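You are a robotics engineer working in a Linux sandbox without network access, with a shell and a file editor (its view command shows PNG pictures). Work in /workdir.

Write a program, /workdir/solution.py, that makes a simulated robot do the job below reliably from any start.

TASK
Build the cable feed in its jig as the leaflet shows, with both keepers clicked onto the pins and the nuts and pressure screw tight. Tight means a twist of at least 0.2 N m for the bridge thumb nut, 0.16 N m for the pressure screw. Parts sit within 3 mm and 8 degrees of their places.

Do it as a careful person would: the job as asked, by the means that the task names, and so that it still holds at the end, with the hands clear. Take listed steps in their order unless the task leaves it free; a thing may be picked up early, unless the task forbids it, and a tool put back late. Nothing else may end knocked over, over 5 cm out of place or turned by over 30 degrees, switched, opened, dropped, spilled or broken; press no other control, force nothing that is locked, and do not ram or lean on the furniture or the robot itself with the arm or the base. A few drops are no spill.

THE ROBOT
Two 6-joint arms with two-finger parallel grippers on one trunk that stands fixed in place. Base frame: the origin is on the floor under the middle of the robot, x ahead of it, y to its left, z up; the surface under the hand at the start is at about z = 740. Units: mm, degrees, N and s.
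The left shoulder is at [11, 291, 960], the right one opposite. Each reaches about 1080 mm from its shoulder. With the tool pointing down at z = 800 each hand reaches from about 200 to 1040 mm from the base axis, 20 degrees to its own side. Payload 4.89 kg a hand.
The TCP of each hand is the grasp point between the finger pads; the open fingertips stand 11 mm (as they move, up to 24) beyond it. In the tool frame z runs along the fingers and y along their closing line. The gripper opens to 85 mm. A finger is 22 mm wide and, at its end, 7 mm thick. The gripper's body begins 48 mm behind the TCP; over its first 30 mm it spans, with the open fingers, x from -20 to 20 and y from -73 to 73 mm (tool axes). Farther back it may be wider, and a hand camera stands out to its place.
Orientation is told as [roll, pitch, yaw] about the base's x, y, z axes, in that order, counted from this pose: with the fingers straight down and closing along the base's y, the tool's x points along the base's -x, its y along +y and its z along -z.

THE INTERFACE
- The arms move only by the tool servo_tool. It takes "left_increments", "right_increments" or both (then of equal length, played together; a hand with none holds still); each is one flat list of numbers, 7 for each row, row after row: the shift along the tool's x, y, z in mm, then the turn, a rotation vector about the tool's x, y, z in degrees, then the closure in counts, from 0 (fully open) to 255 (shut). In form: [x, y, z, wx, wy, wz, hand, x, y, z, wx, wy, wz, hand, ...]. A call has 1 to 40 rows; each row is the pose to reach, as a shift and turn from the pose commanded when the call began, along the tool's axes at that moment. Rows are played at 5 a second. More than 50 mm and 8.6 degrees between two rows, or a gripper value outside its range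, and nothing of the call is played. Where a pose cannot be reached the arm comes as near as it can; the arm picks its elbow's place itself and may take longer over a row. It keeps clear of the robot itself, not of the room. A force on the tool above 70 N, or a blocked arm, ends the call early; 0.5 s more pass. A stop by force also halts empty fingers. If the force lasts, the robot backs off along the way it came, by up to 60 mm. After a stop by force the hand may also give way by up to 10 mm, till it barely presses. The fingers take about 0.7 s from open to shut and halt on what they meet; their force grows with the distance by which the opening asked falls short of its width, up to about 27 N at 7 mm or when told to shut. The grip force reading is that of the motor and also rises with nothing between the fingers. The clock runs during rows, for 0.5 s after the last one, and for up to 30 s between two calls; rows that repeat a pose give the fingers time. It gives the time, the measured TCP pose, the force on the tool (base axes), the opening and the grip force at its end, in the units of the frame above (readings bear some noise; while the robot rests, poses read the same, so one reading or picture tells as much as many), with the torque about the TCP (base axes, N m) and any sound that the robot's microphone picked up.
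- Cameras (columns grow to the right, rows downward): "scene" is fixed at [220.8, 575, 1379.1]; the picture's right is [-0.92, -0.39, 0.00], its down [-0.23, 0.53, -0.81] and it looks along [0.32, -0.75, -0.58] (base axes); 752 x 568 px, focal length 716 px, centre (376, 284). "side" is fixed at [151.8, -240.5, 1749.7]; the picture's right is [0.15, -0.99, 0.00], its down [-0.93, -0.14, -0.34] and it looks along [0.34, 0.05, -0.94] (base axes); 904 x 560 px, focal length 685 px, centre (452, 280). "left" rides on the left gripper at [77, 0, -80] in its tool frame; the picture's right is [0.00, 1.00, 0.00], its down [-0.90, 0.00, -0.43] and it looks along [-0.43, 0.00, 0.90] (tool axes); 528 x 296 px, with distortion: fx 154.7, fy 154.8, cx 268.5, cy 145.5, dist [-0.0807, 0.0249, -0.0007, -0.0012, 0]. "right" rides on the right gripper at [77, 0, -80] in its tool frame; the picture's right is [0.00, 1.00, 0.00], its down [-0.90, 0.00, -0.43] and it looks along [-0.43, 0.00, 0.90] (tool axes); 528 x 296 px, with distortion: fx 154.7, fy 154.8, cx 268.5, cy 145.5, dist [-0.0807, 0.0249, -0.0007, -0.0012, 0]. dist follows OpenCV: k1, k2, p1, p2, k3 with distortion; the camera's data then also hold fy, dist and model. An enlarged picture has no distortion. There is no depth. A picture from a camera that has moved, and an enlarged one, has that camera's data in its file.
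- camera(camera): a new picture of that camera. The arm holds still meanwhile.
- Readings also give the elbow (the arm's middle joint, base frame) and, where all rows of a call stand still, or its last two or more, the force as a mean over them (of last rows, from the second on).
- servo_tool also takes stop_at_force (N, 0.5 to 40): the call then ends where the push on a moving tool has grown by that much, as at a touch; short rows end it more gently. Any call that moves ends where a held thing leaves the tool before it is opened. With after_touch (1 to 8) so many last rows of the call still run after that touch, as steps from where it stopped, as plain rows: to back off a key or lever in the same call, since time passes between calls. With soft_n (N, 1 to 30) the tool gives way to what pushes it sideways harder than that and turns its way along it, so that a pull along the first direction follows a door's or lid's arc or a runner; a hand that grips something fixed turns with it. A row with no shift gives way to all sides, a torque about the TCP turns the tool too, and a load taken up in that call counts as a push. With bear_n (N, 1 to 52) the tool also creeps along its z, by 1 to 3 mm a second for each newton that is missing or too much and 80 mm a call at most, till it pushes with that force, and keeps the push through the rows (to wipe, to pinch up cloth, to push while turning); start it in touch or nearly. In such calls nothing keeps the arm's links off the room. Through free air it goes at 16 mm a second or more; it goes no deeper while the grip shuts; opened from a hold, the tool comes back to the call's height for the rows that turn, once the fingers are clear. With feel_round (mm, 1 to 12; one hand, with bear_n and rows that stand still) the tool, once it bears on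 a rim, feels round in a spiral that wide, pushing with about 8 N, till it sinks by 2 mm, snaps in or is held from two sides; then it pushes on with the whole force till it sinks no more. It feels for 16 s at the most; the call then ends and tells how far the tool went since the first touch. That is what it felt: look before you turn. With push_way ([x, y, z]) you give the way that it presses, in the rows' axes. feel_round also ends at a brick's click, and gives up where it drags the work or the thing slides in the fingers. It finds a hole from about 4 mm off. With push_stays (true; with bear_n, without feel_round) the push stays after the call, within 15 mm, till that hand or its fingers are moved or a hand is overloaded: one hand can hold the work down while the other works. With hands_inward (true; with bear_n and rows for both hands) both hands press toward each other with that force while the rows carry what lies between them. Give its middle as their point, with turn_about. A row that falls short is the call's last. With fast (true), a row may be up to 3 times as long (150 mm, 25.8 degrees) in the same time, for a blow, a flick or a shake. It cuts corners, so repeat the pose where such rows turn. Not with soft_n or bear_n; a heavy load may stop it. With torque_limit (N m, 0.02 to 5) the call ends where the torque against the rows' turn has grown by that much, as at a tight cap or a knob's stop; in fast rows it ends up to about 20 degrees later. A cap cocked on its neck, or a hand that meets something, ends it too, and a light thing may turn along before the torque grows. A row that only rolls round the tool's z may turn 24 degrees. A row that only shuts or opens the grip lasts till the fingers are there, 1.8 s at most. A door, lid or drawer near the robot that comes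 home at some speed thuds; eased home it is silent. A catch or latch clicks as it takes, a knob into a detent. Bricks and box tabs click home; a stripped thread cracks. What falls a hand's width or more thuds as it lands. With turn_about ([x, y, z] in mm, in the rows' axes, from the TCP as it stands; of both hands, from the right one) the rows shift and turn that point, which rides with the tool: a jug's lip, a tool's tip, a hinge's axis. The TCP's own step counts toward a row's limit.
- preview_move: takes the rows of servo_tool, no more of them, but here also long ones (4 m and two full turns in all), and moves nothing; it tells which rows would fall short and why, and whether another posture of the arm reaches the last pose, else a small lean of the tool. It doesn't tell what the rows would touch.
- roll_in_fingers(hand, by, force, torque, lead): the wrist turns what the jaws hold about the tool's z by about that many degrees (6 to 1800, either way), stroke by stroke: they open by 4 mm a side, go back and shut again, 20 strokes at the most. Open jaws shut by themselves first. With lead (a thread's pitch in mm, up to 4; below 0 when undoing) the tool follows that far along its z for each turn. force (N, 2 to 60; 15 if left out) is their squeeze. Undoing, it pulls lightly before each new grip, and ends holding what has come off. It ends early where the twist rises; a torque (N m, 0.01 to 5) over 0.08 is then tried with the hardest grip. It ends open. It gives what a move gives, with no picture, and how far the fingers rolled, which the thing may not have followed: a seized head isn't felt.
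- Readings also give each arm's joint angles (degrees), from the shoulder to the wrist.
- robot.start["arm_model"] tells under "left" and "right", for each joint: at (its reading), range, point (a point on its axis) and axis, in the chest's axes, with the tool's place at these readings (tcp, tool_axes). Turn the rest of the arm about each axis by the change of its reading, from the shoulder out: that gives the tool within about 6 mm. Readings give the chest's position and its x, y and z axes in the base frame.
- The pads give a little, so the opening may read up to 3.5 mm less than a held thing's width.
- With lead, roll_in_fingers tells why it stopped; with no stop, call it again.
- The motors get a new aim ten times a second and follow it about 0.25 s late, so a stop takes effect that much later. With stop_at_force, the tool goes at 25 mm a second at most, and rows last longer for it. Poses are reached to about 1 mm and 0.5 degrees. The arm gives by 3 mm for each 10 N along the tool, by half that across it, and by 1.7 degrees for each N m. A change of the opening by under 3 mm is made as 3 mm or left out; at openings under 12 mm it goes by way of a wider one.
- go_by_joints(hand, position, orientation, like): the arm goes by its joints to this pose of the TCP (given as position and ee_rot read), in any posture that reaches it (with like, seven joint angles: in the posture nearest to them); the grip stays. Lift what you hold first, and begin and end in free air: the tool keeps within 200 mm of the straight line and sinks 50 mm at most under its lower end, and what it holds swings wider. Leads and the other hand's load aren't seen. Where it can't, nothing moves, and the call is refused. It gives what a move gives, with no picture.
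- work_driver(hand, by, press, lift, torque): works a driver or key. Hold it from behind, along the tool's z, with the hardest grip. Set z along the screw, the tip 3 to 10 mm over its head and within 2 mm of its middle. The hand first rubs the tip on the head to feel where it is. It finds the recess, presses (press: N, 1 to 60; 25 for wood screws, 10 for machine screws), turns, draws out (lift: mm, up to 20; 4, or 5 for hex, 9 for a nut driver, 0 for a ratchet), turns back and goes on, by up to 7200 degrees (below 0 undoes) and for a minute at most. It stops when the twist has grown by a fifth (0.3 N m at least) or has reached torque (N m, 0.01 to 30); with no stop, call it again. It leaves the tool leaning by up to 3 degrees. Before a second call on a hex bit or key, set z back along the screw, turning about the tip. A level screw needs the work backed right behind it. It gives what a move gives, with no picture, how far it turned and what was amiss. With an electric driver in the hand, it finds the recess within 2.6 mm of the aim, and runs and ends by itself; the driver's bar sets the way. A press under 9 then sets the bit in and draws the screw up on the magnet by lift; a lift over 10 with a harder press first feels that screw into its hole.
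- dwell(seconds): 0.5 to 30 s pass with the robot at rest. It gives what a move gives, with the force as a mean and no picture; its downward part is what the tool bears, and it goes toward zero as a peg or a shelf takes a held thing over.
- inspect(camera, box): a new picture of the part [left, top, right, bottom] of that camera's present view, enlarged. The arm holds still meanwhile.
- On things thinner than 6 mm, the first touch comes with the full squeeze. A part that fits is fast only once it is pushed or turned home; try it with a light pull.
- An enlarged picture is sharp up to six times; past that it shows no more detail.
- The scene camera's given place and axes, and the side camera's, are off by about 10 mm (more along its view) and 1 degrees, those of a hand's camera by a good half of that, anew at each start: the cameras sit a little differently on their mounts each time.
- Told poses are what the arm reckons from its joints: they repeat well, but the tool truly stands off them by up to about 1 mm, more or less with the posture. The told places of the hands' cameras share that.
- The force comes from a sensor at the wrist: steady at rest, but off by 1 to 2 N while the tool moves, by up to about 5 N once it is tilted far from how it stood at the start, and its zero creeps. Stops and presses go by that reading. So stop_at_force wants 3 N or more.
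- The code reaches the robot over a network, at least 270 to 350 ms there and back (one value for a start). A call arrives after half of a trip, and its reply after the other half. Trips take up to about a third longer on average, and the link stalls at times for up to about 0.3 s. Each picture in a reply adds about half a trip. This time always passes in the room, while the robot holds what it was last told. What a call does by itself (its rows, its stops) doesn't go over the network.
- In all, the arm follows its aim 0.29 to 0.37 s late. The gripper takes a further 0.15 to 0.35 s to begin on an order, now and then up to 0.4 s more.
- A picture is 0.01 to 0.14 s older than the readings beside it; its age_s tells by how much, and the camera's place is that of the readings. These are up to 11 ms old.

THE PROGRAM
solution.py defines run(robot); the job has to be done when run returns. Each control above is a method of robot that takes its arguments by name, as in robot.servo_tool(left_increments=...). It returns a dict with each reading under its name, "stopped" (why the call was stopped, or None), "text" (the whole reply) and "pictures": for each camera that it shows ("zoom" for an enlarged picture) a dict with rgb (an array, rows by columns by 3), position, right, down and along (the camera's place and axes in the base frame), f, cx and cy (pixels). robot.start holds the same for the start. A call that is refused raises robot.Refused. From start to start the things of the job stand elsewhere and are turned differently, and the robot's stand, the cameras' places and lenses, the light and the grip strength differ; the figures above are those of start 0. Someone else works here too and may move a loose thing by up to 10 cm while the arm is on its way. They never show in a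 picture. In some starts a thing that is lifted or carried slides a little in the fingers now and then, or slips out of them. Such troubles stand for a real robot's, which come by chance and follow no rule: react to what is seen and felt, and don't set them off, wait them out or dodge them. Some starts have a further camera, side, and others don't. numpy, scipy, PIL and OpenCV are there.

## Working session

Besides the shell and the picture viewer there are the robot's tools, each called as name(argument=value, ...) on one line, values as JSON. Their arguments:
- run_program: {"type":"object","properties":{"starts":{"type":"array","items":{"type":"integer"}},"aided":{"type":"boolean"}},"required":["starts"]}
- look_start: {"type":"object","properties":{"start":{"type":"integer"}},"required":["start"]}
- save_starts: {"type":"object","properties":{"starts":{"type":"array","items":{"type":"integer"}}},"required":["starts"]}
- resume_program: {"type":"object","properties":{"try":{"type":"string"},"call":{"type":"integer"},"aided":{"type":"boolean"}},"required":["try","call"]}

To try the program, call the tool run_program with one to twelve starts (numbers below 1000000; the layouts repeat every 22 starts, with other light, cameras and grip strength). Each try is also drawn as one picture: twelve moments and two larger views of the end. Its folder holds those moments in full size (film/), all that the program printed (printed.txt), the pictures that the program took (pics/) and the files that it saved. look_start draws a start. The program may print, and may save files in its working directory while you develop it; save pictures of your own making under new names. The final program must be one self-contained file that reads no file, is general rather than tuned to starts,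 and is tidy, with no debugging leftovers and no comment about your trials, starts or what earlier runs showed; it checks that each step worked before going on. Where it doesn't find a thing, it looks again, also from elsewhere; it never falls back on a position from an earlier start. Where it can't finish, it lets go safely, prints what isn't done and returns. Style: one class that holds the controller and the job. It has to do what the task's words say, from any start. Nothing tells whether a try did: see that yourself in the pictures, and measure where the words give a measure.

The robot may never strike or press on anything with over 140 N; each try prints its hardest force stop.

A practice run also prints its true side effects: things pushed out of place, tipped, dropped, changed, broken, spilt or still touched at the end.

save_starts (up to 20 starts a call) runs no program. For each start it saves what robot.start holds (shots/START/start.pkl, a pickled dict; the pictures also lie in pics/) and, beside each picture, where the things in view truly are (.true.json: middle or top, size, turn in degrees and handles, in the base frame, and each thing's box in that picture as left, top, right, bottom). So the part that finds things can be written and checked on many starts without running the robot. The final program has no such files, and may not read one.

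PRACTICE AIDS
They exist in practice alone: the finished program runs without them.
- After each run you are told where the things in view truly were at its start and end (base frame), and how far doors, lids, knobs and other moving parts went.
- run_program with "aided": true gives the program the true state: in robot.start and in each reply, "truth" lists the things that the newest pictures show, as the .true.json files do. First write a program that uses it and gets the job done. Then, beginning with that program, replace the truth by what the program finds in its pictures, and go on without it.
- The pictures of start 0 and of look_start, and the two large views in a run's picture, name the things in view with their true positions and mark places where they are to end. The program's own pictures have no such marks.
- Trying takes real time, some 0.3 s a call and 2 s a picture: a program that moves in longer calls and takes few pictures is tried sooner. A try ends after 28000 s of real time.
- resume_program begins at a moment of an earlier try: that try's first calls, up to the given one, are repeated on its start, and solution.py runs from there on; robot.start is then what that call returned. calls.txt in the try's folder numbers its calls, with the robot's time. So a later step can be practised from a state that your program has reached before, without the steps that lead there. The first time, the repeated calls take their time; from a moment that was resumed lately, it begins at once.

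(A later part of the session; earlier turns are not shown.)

```bash
cd /workdir && cat src/a_geom.py src/b_models.py
```

```text
import functools
import itertools
from types import SimpleNamespace as Record

import cv2
import numpy as np
from scipy.ndimage import binary_fill_holes
from scipy.optimize import least_squares, linear_sum_assignment
from scipy.spatial.transform import Rotation

X, Y, Z = np.eye(3)


# ---------------------------------------------------------------- rigid motions (mm, degrees)

def unit(v):
    v = np.asarray(v, float)
    return v / np.maximum(np.linalg.norm(v, axis=-1, keepdims=True), 1e-9)


def turn(vector):
    """Rotation matrix of a rotation vector."""
    return cv2.Rodrigues(np.radians(np.asarray(vector, float)))[0]


def turn_of(R):
    """Rotation vector of a rotation matrix."""
    return Rotation.from_matrix(R[:3, :3]).as_rotvec(degrees=True)


def pose(p=(0, 0, 0), R=None):
    T = np.eye(4)
    T[:3, 3] = p
    if R is not None:
        T[:3, :3] = R
    return T


def spin(vector):
    return pose(R=turn(vector))


def nudge(x):
    """Pose of six numbers: a shift and a rotation vector."""
    return pose(x[:3], turn(x[3:6]))


def inverse(T):
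    return pose(-T[:3, :3].T @ T[:3, 3], T[:3, :3].T)


def carry(T, points):
    return np.asarray(points, float) @ T[:3, :3].T + T[:3, 3]


def shifted(T, by):
    return pose(T[:3, 3] + by, T[:3, :3])


def angle(a, b):
    return float(np.degrees(np.arccos(np.clip(unit(a) @ unit(b), -1, 1))))


def swing(a, b):
    """The smallest rotation that takes direction a to direction b."""
    axis = np.cross(unit(a), unit(b))
    if np.linalg.norm(axis) < 1e-6:
        axis = np.cross(a, X if abs(unit(a)[0]) < 0.8 else Y)
    return turn(unit(axis) * angle(a, b))


def gap(A, B):
    """Distance and angle between two poses."""
    return np.linalg.norm(A[:3, 3] - B[:3, 3]), np.linalg.norm(turn_of(A[:3, :3].T @ B[:3, :3]))


# ---------------------------------------------------------------- shapes: solids and their edges

def line(*corners):
    return [("line", np.array(a, float), np.array(b, float)) for a, b in zip(corners, corners[1:])]


def loop(*corners):
    return line(*corners, corners[0])


def oblong(x0, x1, y0, y1, z):
    return loop((x0, y0, z), (x1, y0, z), (x1, y1, z), (x0, y1, z))


def ring(radius, centre, axis=2):
    return [("ring", radius, np.array(centre, float), axis)]


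def bulk(x0, x1, y0, y1, z0, z1):
    """A solid box that shows no edges of its own."""
    return [("box", np.minimum((x0, y0, z0), (x1, y1, z1)), np.maximum((x0, y0, z0), (x1, y1, z1)))]


def block(x0, x1, y0, y1, z0, z1):
    uprights = [line((x, y, z0), (x, y, z1))[0] for x in (x0, x1) for y in (y0, y1)]
    return bulk(x0, x1, y0, y1, z0, z1) + oblong(x0, x1, y0, y1, z0) + oblong(x0, x1, y0, y1, z1) + uprights


def rod(radius, start, end, at=(0, 0, 0), axis=2, rims=(True, True)):
    at, along = np.array(at, float), np.eye(3)[axis]
    items = [("rod", radius, at + along * (start + end) / 2, axis, abs(end - start) / 2)]
    for height, shown in zip((start, end), rims):
        if shown:
            items += ring(radius, at + along * height, axis)
    return items


def shape(items, step=1.5):
    """Collects items into solids and into points, with directions, along the edges."""
    points, ways = [np.zeros((0, 3))], [np.zeros((0, 3))]
    for kind, *data in items:
        if kind == "line":
            a, b = data
            n = max(1, int(np.linalg.norm(b - a) / step + 0.37))
            points.append(a + np.outer((np.arange(n) + 0.5) / n, b - a))
            ways.append(np.tile(unit(b - a), (n, 1)))
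        elif kind == "ring":
            radius, centre, axis = data
            t = np.linspace(0, 2 * np.pi, max(16, int(2 * np.pi * radius / step)), endpoint=False)[:, None]
            u, v = np.eye(3)[(axis + 1) % 3], np.eye(3)[(axis + 2) % 3]
            points.append(centre + radius * (np.cos(t) * u + np.sin(t) * v))
            ways.append(np.cos(t) * v - np.sin(t) * u)
    boxes = np.array([item[1:] for item in items if item[0] == "box"], float).reshape(-1, 2, 3)
    body = Record(points=np.vstack(points), ways=np.vstack(ways), step=step, low=boxes[:, 0], high=boxes[:, 1],
                  rods=[item[1:] for item in items if item[0] == "rod"])
    ends = [centre + side * np.where(np.eye(3)[axis], half, radius)
            for radius, centre, axis, half in body.rods for side in (-1, 1)]
    corners = np.vstack([body.low, body.high, *ends])
    body.bounds = np.array([corners.min(0), corners.max(0)])
    eye = np.array([-100.0, 60, 300])
    body.usual = 0.85 * open_to(body, contour(body, eye)[0], eye).sum()
    return body


def skin(body, step):
    """Points all over the surfaces of the body's solids."""
    def spread(a, b):
        return np.linspace(a, b, int((b - a) / step) + 2)

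    points = []
    for low, high in zip(body.low, body.high):
        grid = np.stack(np.meshgrid(*map(spread, low, high)), -1).reshape(-1, 3)
        points.append(grid[((grid == low) | (grid == high)).any(1)])
    for radius, centre, axis, half in body.rods:
        u, v, along = np.roll(np.eye(3), -axis - 1, 0)
        for r, height in itertools.product(spread(0, radius), spread(-half, half)):
            if r == radius or abs(height) == half:
                t = spread(0, 2 * np.pi * r)[1:, None] / max(r, 1e-9)
                points.append(centre + height * along + r * (np.cos(t) * u + np.sin(t) * v))
    return np.vstack(points)


def entry(body, origins, rays, margin):
    """How far along each ray (in its own lengths) the body, grown by the margin, is first met."""
    origins, rays = np.broadcast_arrays(origins, np.where(np.abs(rays) < 1e-9, 1e-9, rays))
    first = np.full(len(rays), np.inf)
    if len(body.low):
        a = (body.low - margin - origins[:, None]) / rays[:, None]
        b = (body.high + margin - origins[:, None]) / rays[:, None]
        near, far = np.minimum(a, b).max(2), np.maximum(a, b).min(2)
        first = np.where((near < far) & (far > 0), near, np.inf).min(1)
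    for radius, centre, axis, half in body.rods:
        o, (i, j) = origins - centre, ((axis + 1) % 3, (axis + 2) % 3)
        a = rays[:, i] ** 2 + rays[:, j] ** 2
        b = o[:, i] * rays[:, i] + o[:, j] * rays[:, j]
        square = b * b - a * (o[:, i] ** 2 + o[:, j] ** 2 - (radius + margin) ** 2)
        root = np.sqrt(np.maximum(square, 0))
        ends = (np.array([[-1], [1]]) * (half + margin) - o[:, axis]) / rays[:, axis]
        near, far = np.maximum((-b - root) / a, ends.min(0)), np.minimum((root - b) / a, ends.max(0))
        first = np.minimum(first, np.where((square > 0) & (near < far) & (far > 0), near, np.inf))
    return first


def distance(body, points):
    """Distance of each point from the body, below zero inside it."""
    result = np.full(len(points), np.inf)
    if len(body.low):
        d = np.maximum(body.low - points[:, None], points[:, None] - body.high)
        result = (np.linalg.norm(np.maximum(d, 0), axis=2) + np.minimum(d.max(2), 0)).min(1)
    for radius, centre, axis, half in body.rods:
        o = points - centre
        a, b = np.hypot(o[:, (axis + 1) % 3], o[:, (axis + 2) % 3]) - radius, np.abs(o[:, axis]) - half
        result = np.minimum(result, np.hypot(np.maximum(a, 0), np.maximum(b, 0)) + np.minimum(np.maximum(a, b), 0))
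    return result


def clearance(points, obstacles, enough=12.0):
    """The least distance of the points from the obstacles, which are (shape, pose) pairs."""
    least = enough
    for body, place in obstacles:
        local = carry(inverse(place), points)
        near = local[((local > body.bounds[0] - least) & (local < body.bounds[1] + least)).all(1)]
        if len(near):
            least = min(least, distance(body, near).min())
    return least


def contour(body, eye):
    """The body's edges and the sides of its rods as they lie for an eye in the body's frame."""
    points, ways = [body.points], [body.ways]
    for radius, centre, axis, half in body.rods:
        along = np.eye(3)[axis]
        across = (eye - centre) * (1 - along)
        away = np.linalg.norm(across)
        if away > 1.3 * radius:
            n = max(1, int(2 * half / body.step + 0.37))
            heights = np.outer(((np.arange(n) + 0.5) / n * 2 - 1) * half, along)
            u, share = across / away, radius / away
            v = np.cross(along, u) * np.sqrt(1 - share ** 2)
            points += [centre + heights + radius * (share * u + side * v) for side in (-1, 1)]
            ways.append(np.tile(along, (2 * n, 1)))
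    return np.vstack(points), np.vstack(ways)


def open_to(body, points, eye, margin=-0.12):
    """Which points the body does not hide from the eye."""
    return entry(body, points, eye - points, margin) > 1


# ---------------------------------------------------------------- the bench, in the jig's frame
# The origin lies on the board under the jig's middle; x points away from the robot, y to its left.

SIDES = (-1, 1)
BOARD_HEIGHT = 757.0
TABLE_Z = -17.0
POST_Y, POST_TOP = 57.0, 130.0
PIN_Y, PIN_Z = 21.0, 31.5
WALL_X, WALL_TOP = 25.0, 44.0
BOARD = (-150.0, 120.0, -330.0, 330.0)


def jig_shape():
    """The jig's frame with the feed's base in it."""
    items = bulk(-43.4, 43.4, -79.4, 79.4, 0, 7) + oblong(-43.4, 43.4, -79.4, 79.4, 7)
    items += bulk(-33.5, 33.5, -69.5, 69.5, 0, 9) + oblong(-33.5, 33.5, -69.5, 69.5, 9)
    items += loop((-25, -25, 12), (-25, 25, 12), (-25, 25, 21), (-25, -25, 21)) + bulk(-11, 11, -2.5, 2.5, 0, 30)
    wall_top = [(11, 46), (25, 46), (25, 9), (21.4, 9), (21.4, 14.4), (14.6, 14.4), (14.6, 9), (11, 9)]
    for a, b in itertools.product(SIDES, SIDES):
        items += ring(2.9, (a * 38.9, b * 74.9, 7.3)) + bulk(a * 11, a * 25, b * 9, b * 46, 0, WALL_TOP)
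        items += loop(*[(a * x, b * y, WALL_TOP) for x, y in wall_top])
        items += line((a * 25, b * 46, 9), (a * 25, b * 46, WALL_TOP))
        for x in (a * 11, a * 25):
            items += ring(4.4, (x, b * PIN_Y, PIN_Z), 0) + line((x, b * 9, 37), (x, b * 9, WALL_TOP))
        inner, outer = b * PIN_Y + a * 10.5, b * PIN_Y + a * 13.4
        items += bulk(25, 30.5, inner, outer, 0, 35) + oblong(25, 30.5, inner, outer, 35)
        items += line((30.5, inner, 20.3), (30.5, inner, 35)) + line((30.5, outer, 9), (30.5, outer, 35))
    for a in SIDES:
        items += bulk(a * 11, a * 25, -46, 46, 0, 37) + bulk(-11, 11, a * 39.5, a * 46, 0, 30)
        for x in (11, 14.6, 21.4, 25):
            items += line((a * x, -9, 37), (a * x, 9, 37))
        for y in (2.5, 39.5, 46):
            items += line((-10, a * y, 30), (10, a * y, 30))
        post = (0, a * POST_Y, 0)
        items += rod(5, 9, 105, post) + rod(4, 105, 129, post, rims=(False, False)) + ring(3, post + POST_TOP * Z)
        y = a * PIN_Y
        items += bulk(25, 30.5, y - 10.5, y + 10.5, 0, 20.3) + line((30.5, y - 10.5, 20.3), (30.5, y + 10.5, 20.3))
    return shape(items)


def holders_shape():
    """The pegs, cradles and sockets that are fixed on the board."""
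    items = rod(11.5, 0, 20, (2, -300, 0))
    for a in SIDES:
        for y in (-130, -185, -240):
            items += rod(4.5, 0, 11, (a * 28.5 - 3.5, y, 0))
        for y in (124, 191, 269):
            items += bulk(-107, -83, y + a * 13.5, y + a * 18.5, 0, 6)
        for x, y in itertools.product((-4, 31), (125, 175)):
            items += bulk(x - 3, x + 3, y + a * 4.5, y + a * 9, 0, 14)
    for y in (235, 293):
        items += bulk(-17, -3, y - 14.5, y + 14.5, 0, 8.5) + bulk(52.5, 67.5, y - 18.5, y + 18.5, 0, 8.5)
    return shape(items)


JIG = jig_shape()
HOLDERS = holders_shape()
FIXTURES = [(JIG, np.eye(4)), (HOLDERS, np.eye(4))]
PIN_LANE = [(shape(bulk(-130, -WALL_X, -52, 52, 22, 200)), np.eye(4))]
FLOORS = [(shape(bulk(*BOARD, -60, -2) + bulk(-900, 900, -900, 900, -90, TABLE_Z - 2)), np.eye(4))]


# ---------------------------------------------------------------- the gripper, in the tool's frame

DOWN = np.diag([-1.0, 1.0, -1.0])


def finger_reach(width):
    """How far the fingertips stand beyond the TCP at this opening."""
    return np.sqrt(57.15 ** 2 - (width / 2 - 5.5) ** 2) - 32.95


@functools.lru_cache(maxsize=None)
def gripper(width):
    """The hand at an opening: its whole body with points on its surface, its jaws, and all of it but the camera."""
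    tip, half = finger_reach(width), width / 2
    fingers, links = [], []
    for a in SIDES:
        fingers += bulk(-11, 11, a * half, a * (half + 6.5), tip - 37.5, tip)
        fingers += bulk(-7.5, 7.5, a * half, a * (half + 13.5), tip - 37.5, tip - 6)
        links += bulk(-19.5, 19.5, a * (half + 1), a * (half + 30), -48, tip - 37.5)
        links += bulk(-15, 15, a * (half + 20), a * min(half + 50, 73), -48, tip - 46)
    rest = bulk(-20, 20, -73, 73, -80, -48) + bulk(-30, 30, -45, 45, -104, -66) + rod(45, -200, -104)
    rest += bulk(-56, -29, -18, 18, -122, -85)
    camera = bulk(63, 100, -22, 22, -118, -85)
    body = shape(fingers + links + rest + camera)
    body.skin = np.vstack([skin(shape(fingers), 3.5), skin(shape(links + rest + camera), 9)])
    body.jaws, body.screen = shape(fingers + links), shape(fingers + links + rest)
    return body


# ---------------------------------------------------------------- the parts, each turned as it is when fitted

def roller_items(stubs):
    items = rod(17.45 if stubs else 17.9, -9.9, 9.9, axis=0)
    for a in SIDES:
        items += ring(12.9, a * 9.9 * X, 0) + ring(8.3, a * 9.9 * X, 0)
        items += rod(4, a * 9.9, a * 20, axis=0) if stubs else ring(4.1, a * 9.9 * X, 0)
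    return items


def pin_items():
    return (rod(7.8, -38, -24, axis=0) + rod(3.7, -24, 25.8, axis=0, rims=(False, True))
            + rod(2.7, 25.8, 32.2, axis=0, rims=(False, False)) + rod(3.2, 32.2, 36.5, axis=0) + ring(2.5, 38 * X, 0))


def keeper_items():
    items = bulk(-2.4, 2.4, -9.9, 9.9, -7.6, 19.5) + oblong(-2.4, 2.4, -9.9, 9.9, 19.5)
    fork = [(9.9, 19.5), (9.9, -19), (3.1, -19), (3.1, -7.6), (0, -7.6)]
    for b in SIDES:
        items += bulk(-2.4, 2.4, b * 3.1, b * 9.9, -19, -7.6) + line((-2.4, b * 9.9, -19), (2.4, b * 9.9, -19))
        for a in SIDES:
            items += line(*[(a * 2.4, b * y, z) for y, z in fork])
    return items


def sleeve_items():
    return rod(9.9, -27, 27) + ring(5.4, 27 * Z) + ring(5.4, -27 * Z)


def guide_items():
    return block(-2.85, 2.85, -13.8, 13.8, -16.7, 16.7) + ring(8.6, 2.85 * X, 0) + ring(8.6, -2.85 * X, 0)


def bushing_items():
    return rod(10.9, 3, 12) + rod(6.7, -12, 3) + ring(5.2, 12 * Z) + ring(5.2, -12 * Z)


def nut_items():
    return rod(12.8, -5, 8) + rod(7, -8, -5) + ring(4.4, 8 * Z) + ring(4.4, -8 * Z)


def yoke_items():
    items = block(-23, 23, -70, 70, -8, 8)
    window = [(0, 19.7), (10.8, 19.7), (10.8, 4.5), (20.7, 4.5), (20.7, 0)]
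    for a in SIDES:
        items += rod(3, 8, 15, 26 * a * Y) + ring(7.3, (0, a * POST_Y, 8)) + ring(7.3, (0, a * POST_Y, -8))
        items += oblong(-10.8, 10.8, -19.7, 19.7, -8)[a + 1:a + 3]
        for b in SIDES:
            items += line(*[(a * x, b * y, 8) for x, y in window])
    return items


def hood_items():
    items = block(-16, 16, -33, 33, -10, 10) + oblong(-11.5, 11.5, -19.5, 19.5, -10)
    return items + ring(3.5, (0, 26, -10)) + ring(3.5, (0, -26, -10))


def bridge_items():
    items = block(-13, 13, -70, 70, -5, 5) + rod(11, 5, 8.7) + ring(4, 8.7 * Z)
    return items + [ring(4.3, (0, a * POST_Y, b * 5))[0] for a in SIDES for b in SIDES]


def screw_items():
    t = np.radians(np.arange(0, 360, 5))
    radius = 19.7 - 2.8 * (1 - np.cos(6 * t))
    items = rod(14, -7, 7, rims=(False, False)) + rod(8.7, -13, -7) + rod(3.8, -31.7, -13)
    for z in (-7, 7):
        items += loop(*np.c_[radius * np.cos(t), radius * np.sin(t), np.full(len(t), z)])
    return items + [rod(3.5, -7, 7, turn(Z * 60 * k) @ (16 * X))[0] for k in range(6)]


def hold(width, closing, tips, approach, cost, fits):
    """A grip on a part: the tool's pose in the part's frame when its fingertips meet at the given point."""
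    frame = np.column_stack([np.cross(closing, approach), closing, approach])
    return Record(width=width, tool=pose(tips - finger_reach(width) * approach, frame), cost=cost, fits=fits,
                  free=None, onward=None)


def fitting_holds(width, closing, *tips):
    """The grips that a part can be fitted with, the deep and central ones being the best."""
    return [hold(width, closing, np.array(at), -Z, 0.6 * (at[2] - tips[0][2]) + 0.15 * abs(at[1]), True) for at in tips]


def passing_holds(*sites):
    """Grips from all sides on sites, each a width, a closing line and a middle, by which a part can be handed over."""
    holds = []
    for site, lean, aside, depth in itertools.product(sites, range(0, 360, 15), (0, -6, 6), (10, 6, 3.5, 1.8)):
        width, closing, middle = site
        approach = turn(closing * lean) @ np.roll(closing, 1)
        tips = middle + depth * approach + aside * np.cross(closing, approach)
        holds += [hold(width, a * closing, tips, approach, 0.3 * (10 - depth) + 0.2 * abs(aside), False) for a in SIDES]
    return holds


def alike(kind, A, B):
    """The angle between two poses of a part, but for the turns that leave it the same."""
    relative = A[:3, :3].T @ B[:3, :3]
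    twins = kind.twins[:, :3, :3]
    if kind.axis is None:
        return np.degrees(np.arccos(np.clip((np.einsum("nij,ij->n", twins, relative).max() - 1) / 2, -1, 1)))
    return np.degrees(np.arccos(np.clip((twins @ kind.axis @ (relative @ kind.axis)).max(), -1, 1)))


def resting_poses(kind):
    """The ways in which a part can lie on a level surface at the origin."""
    poses, step = [], 180 / np.ceil(kind.radius / 1.9)
    for up, yaw in itertools.product(kind.rests, np.arange(0, 360, step)):
        T = pose(R=turn(Z * yaw) @ swing(up, Z))
        if all(alike(kind, T, other) > 0.4 * step for other in poses):
            poses.append(shifted(T, -Z * carry(T, kind.body.skin)[:, 2].min()))
    return poses


def part_kind(name, items, colours, rests, seats, holds, sites, hover, drop=0.0, catch=0.0, twist=0.0, way=-Z,
              axis=None, turns=(Z * 180,), homes=()):
    """A kind of part.

    Rests are its directions that may point up when it lies loose; homes are the places that the holders have for it.
    It goes into its seats along its way, from as far off as hover, and is let go as far off as drop.
    A snap or a thread takes it as far off as catch; a thread is tight from twist (N m) on.
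    Turns, and any turn about its axis, leave it the same.
    """
    body = shape(items, 1.0)
    body.skin = skin(body, 3)
    spins = [np.eye(3)] if axis is None else [turn(axis * 15 * k) for k in range(24)]
    kind = Record(name=name, body=body, outline=shape(items, 2.5), radius=np.linalg.norm(body.skin, axis=1).max(),
                  twins=np.array([pose(R=turn(vector) @ R) for vector in (0 * Z, *turns) for R in spins]), axis=axis,
                  colours=colours.split(), rests=rests, holds=fitting_holds(*holds), catches=passing_holds(*sites),
                  seats=[pose(seat) for seat in seats], homes=[pose(home) for home in homes],
                  hover=hover, drop=drop, catch=catch, twist=twist, way=way)
    kind.lying = resting_poses(kind)
    return kind


def both(x, y, z):
    return [(x, y, z), (x, -y, z)]


ROLLER = part_kind(
    "lower roller", roller_items(False), "grey black red", rests=(Z, X), seats=both(0, PIN_Y, 30.2),
    holds=(20, X, (0, 0, 7), (0, 0, 10)), sites=[(36, Y, 0 * Z)], hover=39, drop=8, axis=X)
PIN = part_kind(
    "axle pin", pin_items(), "grey black", rests=((-1, 0, 13), X), seats=both(-0.5, PIN_Y, 31),
    holds=(16, Y, (-36.5, 0, -6), (-36.5, 0, -3.5)), sites=[(8, Y, 10 * X), (8, Y, -10 * X), (16, Y, -33 * X)],
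    hover=70, catch=53, way=X, axis=X, turns=(), homes=[(14, 125, 13), (14, 175, 13)])
KEEPER = part_kind(
    "pin keeper", keeper_items(), "yellow", rests=(Z, X, Y, -Z), seats=both(28.2, PIN_Y, 41.7),
    holds=(20, Y, (0, 0, 6)), sites=[(20, Y, -9 * Z), (5, X, -7 * Z), (20, Y, 12 * Z), (38.5, Z, 0 * Z)],
    hover=30, catch=4, homes=[(-9.5, 235, 19.5), (-9.5, 293, 19.5)])
SLEEVE = part_kind(
    "spring sleeve", sleeve_items(), "blue", rests=(Z, X), seats=both(0, POST_Y, 37),
    holds=(20, X, (0, 0, 15), (0, 0, 20)), sites=[(20, X, -13 * Z), (54, Z, 0 * Z)],
    hover=128, drop=10, axis=Z, turns=(X * 180,))
GUIDE = part_kind(
    "cable guide", guide_items(), "copper", rests=(Z, X, Y), seats=[(18, 0, 46.8), (-18, 0, 46.8)],
    holds=(5.7, X, (0, 0, 8)), sites=[(27.6, Y, -10 * Z), (5.7, X, -10 * Z), (33.4, Z, 0 * Z)],
    hover=22, drop=7.5, turns=(Z * 180, X * 180, Y * 180), homes=[(60, 235, 17), (60, 293, 17)])
YOKE = part_kind(
    "roller yoke", yoke_items(), "grey black", rests=(Z, -Z, X), seats=[(0, 0, 72)],
    holds=(46, X, (0, 0, -4), (0, 0, 0)), sites=[(46, X, 40 * Y), (16, Z, 44 * Y + 12 * X)], hover=74)
TOP_ROLLER = part_kind(
    "top roller", roller_items(True), "grey black red", rests=(Z, (14, 0, 10)), seats=[(0, 0, 74.6)],
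    holds=(20, X, (0, 0, 7), (0, 0, 10)), sites=[(35, Y, 0 * Z)], hover=31, axis=X)
BUSHING = part_kind(
    "post bushing", bushing_items(), "copper", rests=(Z, -Z, (15, 0, 4)), seats=both(0, POST_Y, 77.8),
    holds=(22, X, (0, 0, 4.5), (0, 0, 7)), sites=[(13.4, X, -8 * Z), (22, X, 7.5 * Z)],
    hover=73, catch=17, axis=Z, turns=())
HOOD = part_kind(
    "roller hood", hood_items(), "red", rests=(Z, -Z, X, Y), seats=[(0, 0, 90.6)],
    holds=(32, X, (0, 0, -4), (0, 0, 2), *both(0, 15, -4), *both(0, 15, 2)),
    sites=[(32, X, 26 * Y), (20, Z, 24 * Y + 6 * X), (66, Y, 0 * Z)], hover=23)
BRIDGE = part_kind(
    "feed bridge", bridge_items(), "black", rests=(Z, -Z, X), seats=[(0, 0, 111.2)],
    holds=(26, X, (0, 0, -3.5), (0, 0, -1)), sites=[(26, X, 40 * Y), (10, Z, 36 * Y + 4 * X)],
    hover=33, homes=[(85, -185, 11)])
NUT = part_kind(
    "thumb nut", nut_items(), "yellow", rests=(Z, -Z, X), seats=both(0, POST_Y, 124.2),
    holds=(26, X, (0, 0, -3), (0, 0, 1)), sites=[(26, X, -5 * Z), (16, Z, 0 * Z)],
    hover=23, catch=7, twist=0.2, axis=Z, turns=())
SCREW = part_kind(
    "pressure screw", screw_items(), "black", rests=(Z, -Z, (25, 0, 13)), seats=[(0, 0, 132.6)],
    holds=(35, Y, (0, 0, -6), (0, 0, -2)), sites=[(8, X, -24 * Z), (35, Y, 0 * Z)],
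    hover=27, catch=9.5, twist=0.16, turns=[Z * 60 * k for k in range(1, 6)])

LEAFLET = (ROLLER, PIN, KEEPER, SLEEVE, GUIDE, YOKE, TOP_ROLLER, BUSHING, HOOD, BRIDGE, NUT, SCREW)
STEPS = [(kind, seat) for kind in LEAFLET for seat in kind.seats]
LOOKALIKES = ((BRIDGE,), (YOKE,), (SCREW,), (HOOD,), (SLEEVE,), (ROLLER, TOP_ROLLER), (PIN,), (NUT, KEEPER),
              (BUSHING, GUIDE))
CARRIERS = {TOP_ROLLER.name: YOKE, HOOD.name: YOKE, SCREW.name: BRIDGE}
PITCH = 1.25
```

```bash
cd /workdir && cat src/c_edges.py src/d_search.py
```

```text
# ---------------------------------------------------------------- fitting shapes to pictures

EDGE_SLOPE = 0.02
FINE = (1.2, 0.8, 0.5, 0.35)


def make_view(picture):
    """A picture with its told camera pose and the smoothed logarithm of its colours."""
    u, _, vt = np.linalg.svd(np.stack([picture["right"], picture["down"], picture["along"]], 1))
    rgb = np.asarray(picture["rgb"])
    return Record(rgb=rgb, told=pose(picture["position"], u @ vt), f=float(picture["f"]),
                  centre=np.array([picture["cx"], picture["cy"]]) - 0.5, size=np.array(rgb.shape[1::-1]), smaller={},
                  smooth=np.log(cv2.GaussianBlur(rgb.astype(np.float32), (0, 0), 0.8) + 25))


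def project(view, points):
    """Pixels of points given in the camera's frame."""
    return view.centre + view.f * points[..., :2] / np.maximum(points[..., 2:], 1.0)


def sample(image, pixels):
    pixels = pixels.astype(np.float32)
    return cv2.remap(image, pixels[..., 0], pixels[..., 1], cv2.INTER_LINEAR, borderMode=cv2.BORDER_REPLICATE)


def seen_edges(view, body, T, screens=()):
    """The edge points that show when T takes the body to the camera's frame.

    Screens are (shape, pose in the camera's frame) of whatever may stand in the way.
    Gives the points in the body's frame, their pixels, the normals there and the edges' foreshortening.
    """
    eye = inverse(T)[:3, 3]
    points, ways = contour(body, eye)
    ahead = carry(T, points)
    pixels = project(view, ahead)
    keep = (ahead[:, 2] > 15) & (pixels > 3).all(1) & (pixels < view.size - 4).all(1)
    keep[keep] = open_to(body, points[keep], eye)
    for screen, place in screens:
        back = inverse(place)
        keep[keep] = open_to(screen, carry(back, ahead[keep]), back[:3, 3], -0.05)
    tangent = project(view, carry(T, points[keep] + 0.1 * ways[keep])) - pixels[keep]
    length = np.linalg.norm(tangent, axis=1) * ahead[keep, 2] / (0.1 * view.f)
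    return points[keep], pixels[keep], unit(tangent)[:, ::-1] * (1, -1), np.minimum(length, 1.0)


def contrast(view, pixels, normals, reach):
    """How strong an edge is at each whole pixel along each normal, from 0 to 1, and its raw slope."""
    steps = np.arange(-reach - 1, reach + 2)[None, :, None]
    along = (normals[:, ::-1] * (1, -1))[:, None]
    before, on, after = (sample(view.smooth, pixels[:, None] + steps * normals[:, None] + k * along)
                         for k in (-1.5, 0, 1.5))
    mean = (before + on + after) / 3
    slope = np.linalg.norm(mean[:, 2:] - mean[:, :-2], axis=2) / 2
    aslant = np.linalg.norm(after - before, axis=2)[:, 1:-1] / 3
    slope = np.maximum(slope - 0.7 * aslant, 0)
    return slope ** 2 / (slope ** 2 + EDGE_SLOPE ** 2), slope


def nearest_edges(view, pixels, normals, spread):
    """Offset along each normal to the likeliest edge, and how much that edge is worth."""
    reach = int(min(2.2 * spread + 2, 45))
    strength, slope = contrast(view, pixels, normals, reach)
    left, mid, right = slope[:, :-2], slope[:, 1:-1], slope[:, 2:]
    peak = (mid >= left) & (mid > right)
    offsets = np.arange(1 - reach, reach) + np.clip((right - left) / (2 * (2 * mid - left - right) + 1e-9), -0.5, 0.5)
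    worth = peak * strength[:, 1:-1] * np.exp(-0.5 * (offsets / spread) ** 2)
    best = np.arange(len(pixels)), (worth * (mid + 1e-6) ** 0.3).argmax(1)
    return offsets[best], worth[best]


def fit_edges(views, body, place, start, slack, spreads, screens):
    """Finds the numbers x for which place(x)[i] lays the body's edges on those in views[i].

    Slack holds the numbers' likely distances from zero; spreads (mm) are the widths of successive searches.
    Gives x and the share of the edges that was found.
    """
    x, slack, found = np.array(start, float), np.asarray(slack, float), 0.0
    for spread in spreads:
        poses = place(x)
        moved = [place(x + 1e-3 * step) for step in np.eye(len(x))]
        slopes, misses, worths, scales, shown = [], [], [], [], []
        for i, view in enumerate(views):
            points, pixels, normals, length = seen_edges(view, body, poses[i], screens[i])
            if len(points) < 5:
                continue
            grain = np.median(carry(poses[i], points)[:, 2]) / view.f
            width = max(spread / grain, 1.2)
            offsets, worth = nearest_edges(view, pixels, normals, width)
            others = np.array([m[i] for m in moved])
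            ahead = points @ others[:, :3, :3].transpose(0, 2, 1) + others[:, None, :3, 3]
            slopes.append(((project(view, ahead) - pixels) * normals).sum(2).T * 1e3 * grain)
            misses.append(offsets * grain)
            worths.append(worth * length)
            scales.append(np.full(len(points), 0.5 * width * grain))
            shown.append(length)
        if not slopes:
            return x, 0.0
        J, miss, worth, scale = map(np.concatenate, (slopes, misses, worths, scales))
        step = np.zeros(len(x))
        for _ in range(5):
            weight = worth / (1 + ((miss - J @ step) / scale) ** 2) / (3 * scale) ** 2 * min(body.step, 3) / 3
            normal = J.T @ (weight[:, None] * J) + np.diag(slack ** -2.0)
            step = np.linalg.solve(normal, J.T @ (weight * miss) - x / slack ** 2)
        x = x + step
        found = worth.sum() / np.concatenate(shown).sum()
    return x, float(found)


# ---------------------------------------------------------------- searching pictures for shapes

def coarse(view, point, grain):
    """The view shrunk to about `grain` mm a pixel at a point, with a map of its edges for each of eight normals."""
    shrink = max(1.0, grain * view.f / carry(inverse(view.eye), point)[2])
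    width = 24 * round(view.size[0] / shrink / 24)
    if width not in view.smaller:
        k = width / view.size[0]
        rgb = cv2.resize(view.rgb, None, fx=k, fy=k, interpolation=cv2.INTER_AREA).astype(np.float32)
        down, right = np.gradient(np.log(cv2.GaussianBlur(rgb, (0, 0), 0.6) + 25), axis=(0, 1))
        maps = []
        for t in np.arange(8) * np.pi / 8:
            c, s = np.cos(t), np.sin(t)
            slope = np.linalg.norm(right * c + down * s, axis=2)
            step = np.round(np.array([s, c]) * 1.2).astype(int)
            crest = (slope >= np.roll(slope, step, (0, 1))) & (slope > np.roll(slope, -step, (0, 1)))
            slope = crest * np.maximum(slope - np.linalg.norm(down * c - right * s, axis=2), 0)
            strength = (slope ** 2 / (slope ** 2 + EDGE_SLOPE ** 2)).astype(np.float32)
            maps.append(np.minimum(3 * cv2.GaussianBlur(strength, (0, 0), 1.2), 1)
                        - 2 * cv2.GaussianBlur(strength, (0, 0), 6))
        view.smaller[width] = Record(rgb=rgb, eye=view.eye, f=view.f * k, centre=(view.centre + 0.5) * k - 0.5,
                                     size=np.array(rgb.shape[1::-1]), edges=np.array(maps),
                                     colours=colour_names(rgb, view.wood))
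    return view.smaller[width]


def rays(view, pixels):
    """Directions, in the camera's frame, of the rays through pixels."""
    return np.concatenate([(pixels - view.centre) / view.f, np.ones_like(pixels[..., :1])], -1)


def stencil(view, body, T, screens):
    """Where to read a view's maps for a body at a pose: map numbers, pixels, weights and a score to begin with.

    Maps 0 to 7 hold edges; map 8 holds the body's colour, which counts for it inside its outline, against it outside.
    """
    _, pixels, normals, length = seen_edges(view, body, T, screens)
    if len(pixels) < 8:
        return None
    layers = np.round(np.arctan2(normals[:, 1], normals[:, 0]) * 8 / np.pi).astype(int) % 8
    beside = np.vstack([pixels + 2.2 * normals, pixels - 2.2 * normals])
    back = inverse(T)
    inside = np.isfinite(entry(body, back[:3, 3], rays(view, beside) @ back[:3, :3].T, 0))
    shares = np.where(inside, 1 / max(inside.sum(), 1), -1 / max((~inside).sum(), 1))
    plenty = (length.sum() / body.usual) ** 0.6
    return (np.r_[layers, np.full(len(beside), 8)], np.vstack([pixels, beside]),
            np.r_[plenty * length / length.sum(), COLOUR_WEIGHT * shares], 0.2 * (1 - plenty))


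def search(views, body, poses, reach, colours=(), grain=1.0, screens=()):
    """Slides each pose level by up to `reach` and scores it on the views; gives (score, pose) pairs, best first."""
    steps = np.arange(-int(reach / grain / 1.5), int(reach / grain / 1.5) + 1) * grain * 1.5
    shifts = np.stack(np.meshgrid(steps, steps, [0]), -1).reshape(-1, 3)
    scores = np.zeros((len(poses), len(shifts)))
    for view in views:
        view = coarse(view, poses[0][:3, 3], grain)
        colour = np.isin(view.colours, colours)
        border = int(3 * reach / grain) + 8
        maps = np.concatenate([view.edges, colour[None]], dtype=np.float32)
        maps = np.pad(maps, ((0, 0), (border, border), (border, border)))
        strides = np.array([1, maps.shape[2]])
        back = inverse(view.eye)
        hiding = [(screen, back @ place) for screen, place in screens]
        for score, T in zip(scores, poses):
            marks = stencil(view, body, back @ T, hiding)
            if marks:
                layers, pixels, weights, base = marks
                moves = project(view, carry(back, T[:3, 3] + shifts)) - project(view, carry(back, T[:3, 3]))
                moves = np.clip(np.round(moves), 4 - border, border - 4).astype(int) @ strides
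                spots = layers * maps[0].size + (np.round(pixels).astype(int) + border) @ strides
                score += (base + maps.ravel()[moves[:, None] + spots] @ weights) / len(views)
    found = [(score.max(), shifted(T, shifts[score.argmax()])) for score, T in zip(scores, poses)]
    return sorted(found, key=lambda pair: -pair[0])


def refine(views, body, T, slack, spreads, screens=(), axes=np.eye(3)):
    """Fits a body's pose to views, within a slack of shifts and turns along the axes.

    Screens are (shape, pose) pairs. Gives the pose and the share of the body's edges that was found.
    """
    def moved(x):
        return pose(T[:3, 3] + axes @ x[:3], turn(axes @ x[3:]) @ T[:3, :3])

    backs = [inverse(view.eye) for view in views]
    hiding = [[(screen, back @ place) for screen, place in [*screens, view.hand]] for view, back in zip(views, backs)]
    x, found = fit_edges(views, body, lambda x: [back @ moved(x) for back in backs], [0] * 6, slack, spreads, hiding)
    return moved(x), found


def find_jig(view):
    """The jig's pose in a view whose place is only roughly known, and the share of its edges that was found."""
    guesses = [pose(Z * z, turn(Z * twist)) for z in range(-32, 33, 8) for twist in (-4, 0, 4)]
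    fits = [refine([view], JIG, T, [20, 20, 20, 2, 2, 5], (4, 3, 2, 1.5, 1, 0.6))
            for _, T in search([view], JIG, guesses, 48, grain=1.5)[:4]]
    return max(fits, key=lambda fit: fit[1])


def reconcile(views, jigs):
    """The corrections of the camera's pose on the hand and of the jig's pose that make views of the jig agree.

    Jigs are the poses at which the views show it. Also gives the share of its edges that was found.
    """
    def place(x):
        return [inverse(view.eye @ nudge(x[:6])) @ nudge(x[6:]) for view in views]

    def misses(x):
        return np.ravel([carry(view.eye @ T, corners) - carry(seen, corners)
                         for view, T, seen in zip(views, place(x), jigs)])

    corners, slack = JIG.points[::150], [15, 15, 25, 2, 2, 2, 50, 50, 20, 0.2, 0.2, 9]
    hiding = [[(view.hand[0], inverse(view.eye) @ view.hand[1])] for view in views]
    x = least_squares(misses, np.zeros(12), loss="soft_l1").x
    x, found = fit_edges(views, JIG, place, x, slack, (1.5, 1, 0.7, 0.5), hiding)
    return nudge(x[:6]), nudge(x[6:]), found


def from_above(view, xs, ys, z):
    """The view's colours laid on a level grid (rows along x), and where the view shows the grid at all."""
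    points = np.stack(np.broadcast_arrays(xs[:, None], ys, z), -1)
    ahead = carry(inverse(view.eye), points)
    pixels = project(view, ahead)
    shown = (ahead[..., 2] > 1) & (pixels >= 0).all(-1) & (pixels <= view.size - 1).all(-1)
    return pixels, shown


def chroma(rgb):
    """Redness, blueness and brightness, as logarithms."""
    logs = np.log(np.asarray(rgb, np.float32) + 6)
    return np.stack([logs[..., 0] - logs[..., 1], logs[..., 2] - logs[..., 1], logs.mean(-1)], -1)


COLOUR_WEIGHT = 0.6
SHADES = {"wood": [(0, 0), (0.05, -0.08), (0.1, -0.14)], "mat": [(-0.35, 0.13), (-0.27, 0.08), (-0.16, 0.02)],
          "grey": [(-0.17, 0.3), (-0.1, 0.2)], "red": [(0.8, 0.05), (0.4, 0.15), (0.9, -0.2)],
          "copper": [(0.25, -0.3), (0.35, -0.5), (0.48, -0.65)], "blue": [(-0.7, 0.85), (-0.4, 0.65)],
          "yellow": [(0.05, -0.38), (0.13, -0.6), (0.22, -0.9)]}


def colour_names(rgb, wood):
    """The name of each pixel's colour, judged against the board's wood."""
    colours = chroma(cv2.GaussianBlur(rgb, (0, 0), 0.6)) - wood
    names, shades = zip(*[(name, shade) for name, listed in SHADES.items() for shade in listed])
    named = np.array(names)[((colours[..., None, :2] - np.float32(shades)) ** 2).sum(-1).argmin(-1)]
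    return np.where((named == "grey") & (colours[..., 2] < -0.55), "black", named)


def find_board(view):
    """The pose of the jig's frame, from the wooden board that stands out warm against the mat; else None."""
    cell, (x0, x1, y0, y1) = 4.0, BOARD
    below = view.eye[:3, 3] + view.eye[:3, 2] * (BOARD_HEIGHT - view.eye[2, 3]) / view.eye[2, 2]
    xs, ys = np.arange(-400, 401, cell), np.arange(-600, 601, cell)
    inner = np.ones((int((x1 - x0) / cell), int((y1 - y0) / cell)), np.float32)
    rim = 1 - np.pad(inner, 6)
    kernel = np.pad(inner, 6) / inner.sum() - rim / rim.sum()
    best = None
    for yaw in range(-24, 25, 3):
        frame = pose(below, turn(Z * yaw))
        pixels, shown = from_above(Record(**{**vars(view), "eye": inverse(frame) @ view.eye}), xs, ys, 0)
        colours = sample(chroma(view.rgb), pixels)
        warmth = colours[..., 0] - 0.5 * colours[..., 1]
        warmth = np.where(shown & (warmth < 0.6), np.clip(warmth, -0.15, 0.3), 0).astype(np.float32)
        scores = cv2.filter2D(warmth, -1, kernel, borderType=cv2.BORDER_CONSTANT)
        i, j = np.unravel_index(scores.argmax(), scores.shape)
        if best is None or scores[i, j] > best.score:
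            within = (np.abs(xs - xs[i]) < 110)[:, None] & (np.abs(ys - ys[j]) < 300) & shown
            best = Record(score=scores[i, j], wood=np.median(colours[within], 0),
                          pose=frame @ pose((xs[i] - (x0 + x1) / 2, ys[j] - (y0 + y1) / 2, 0)))
    return best if best.score > 0.12 else None
```

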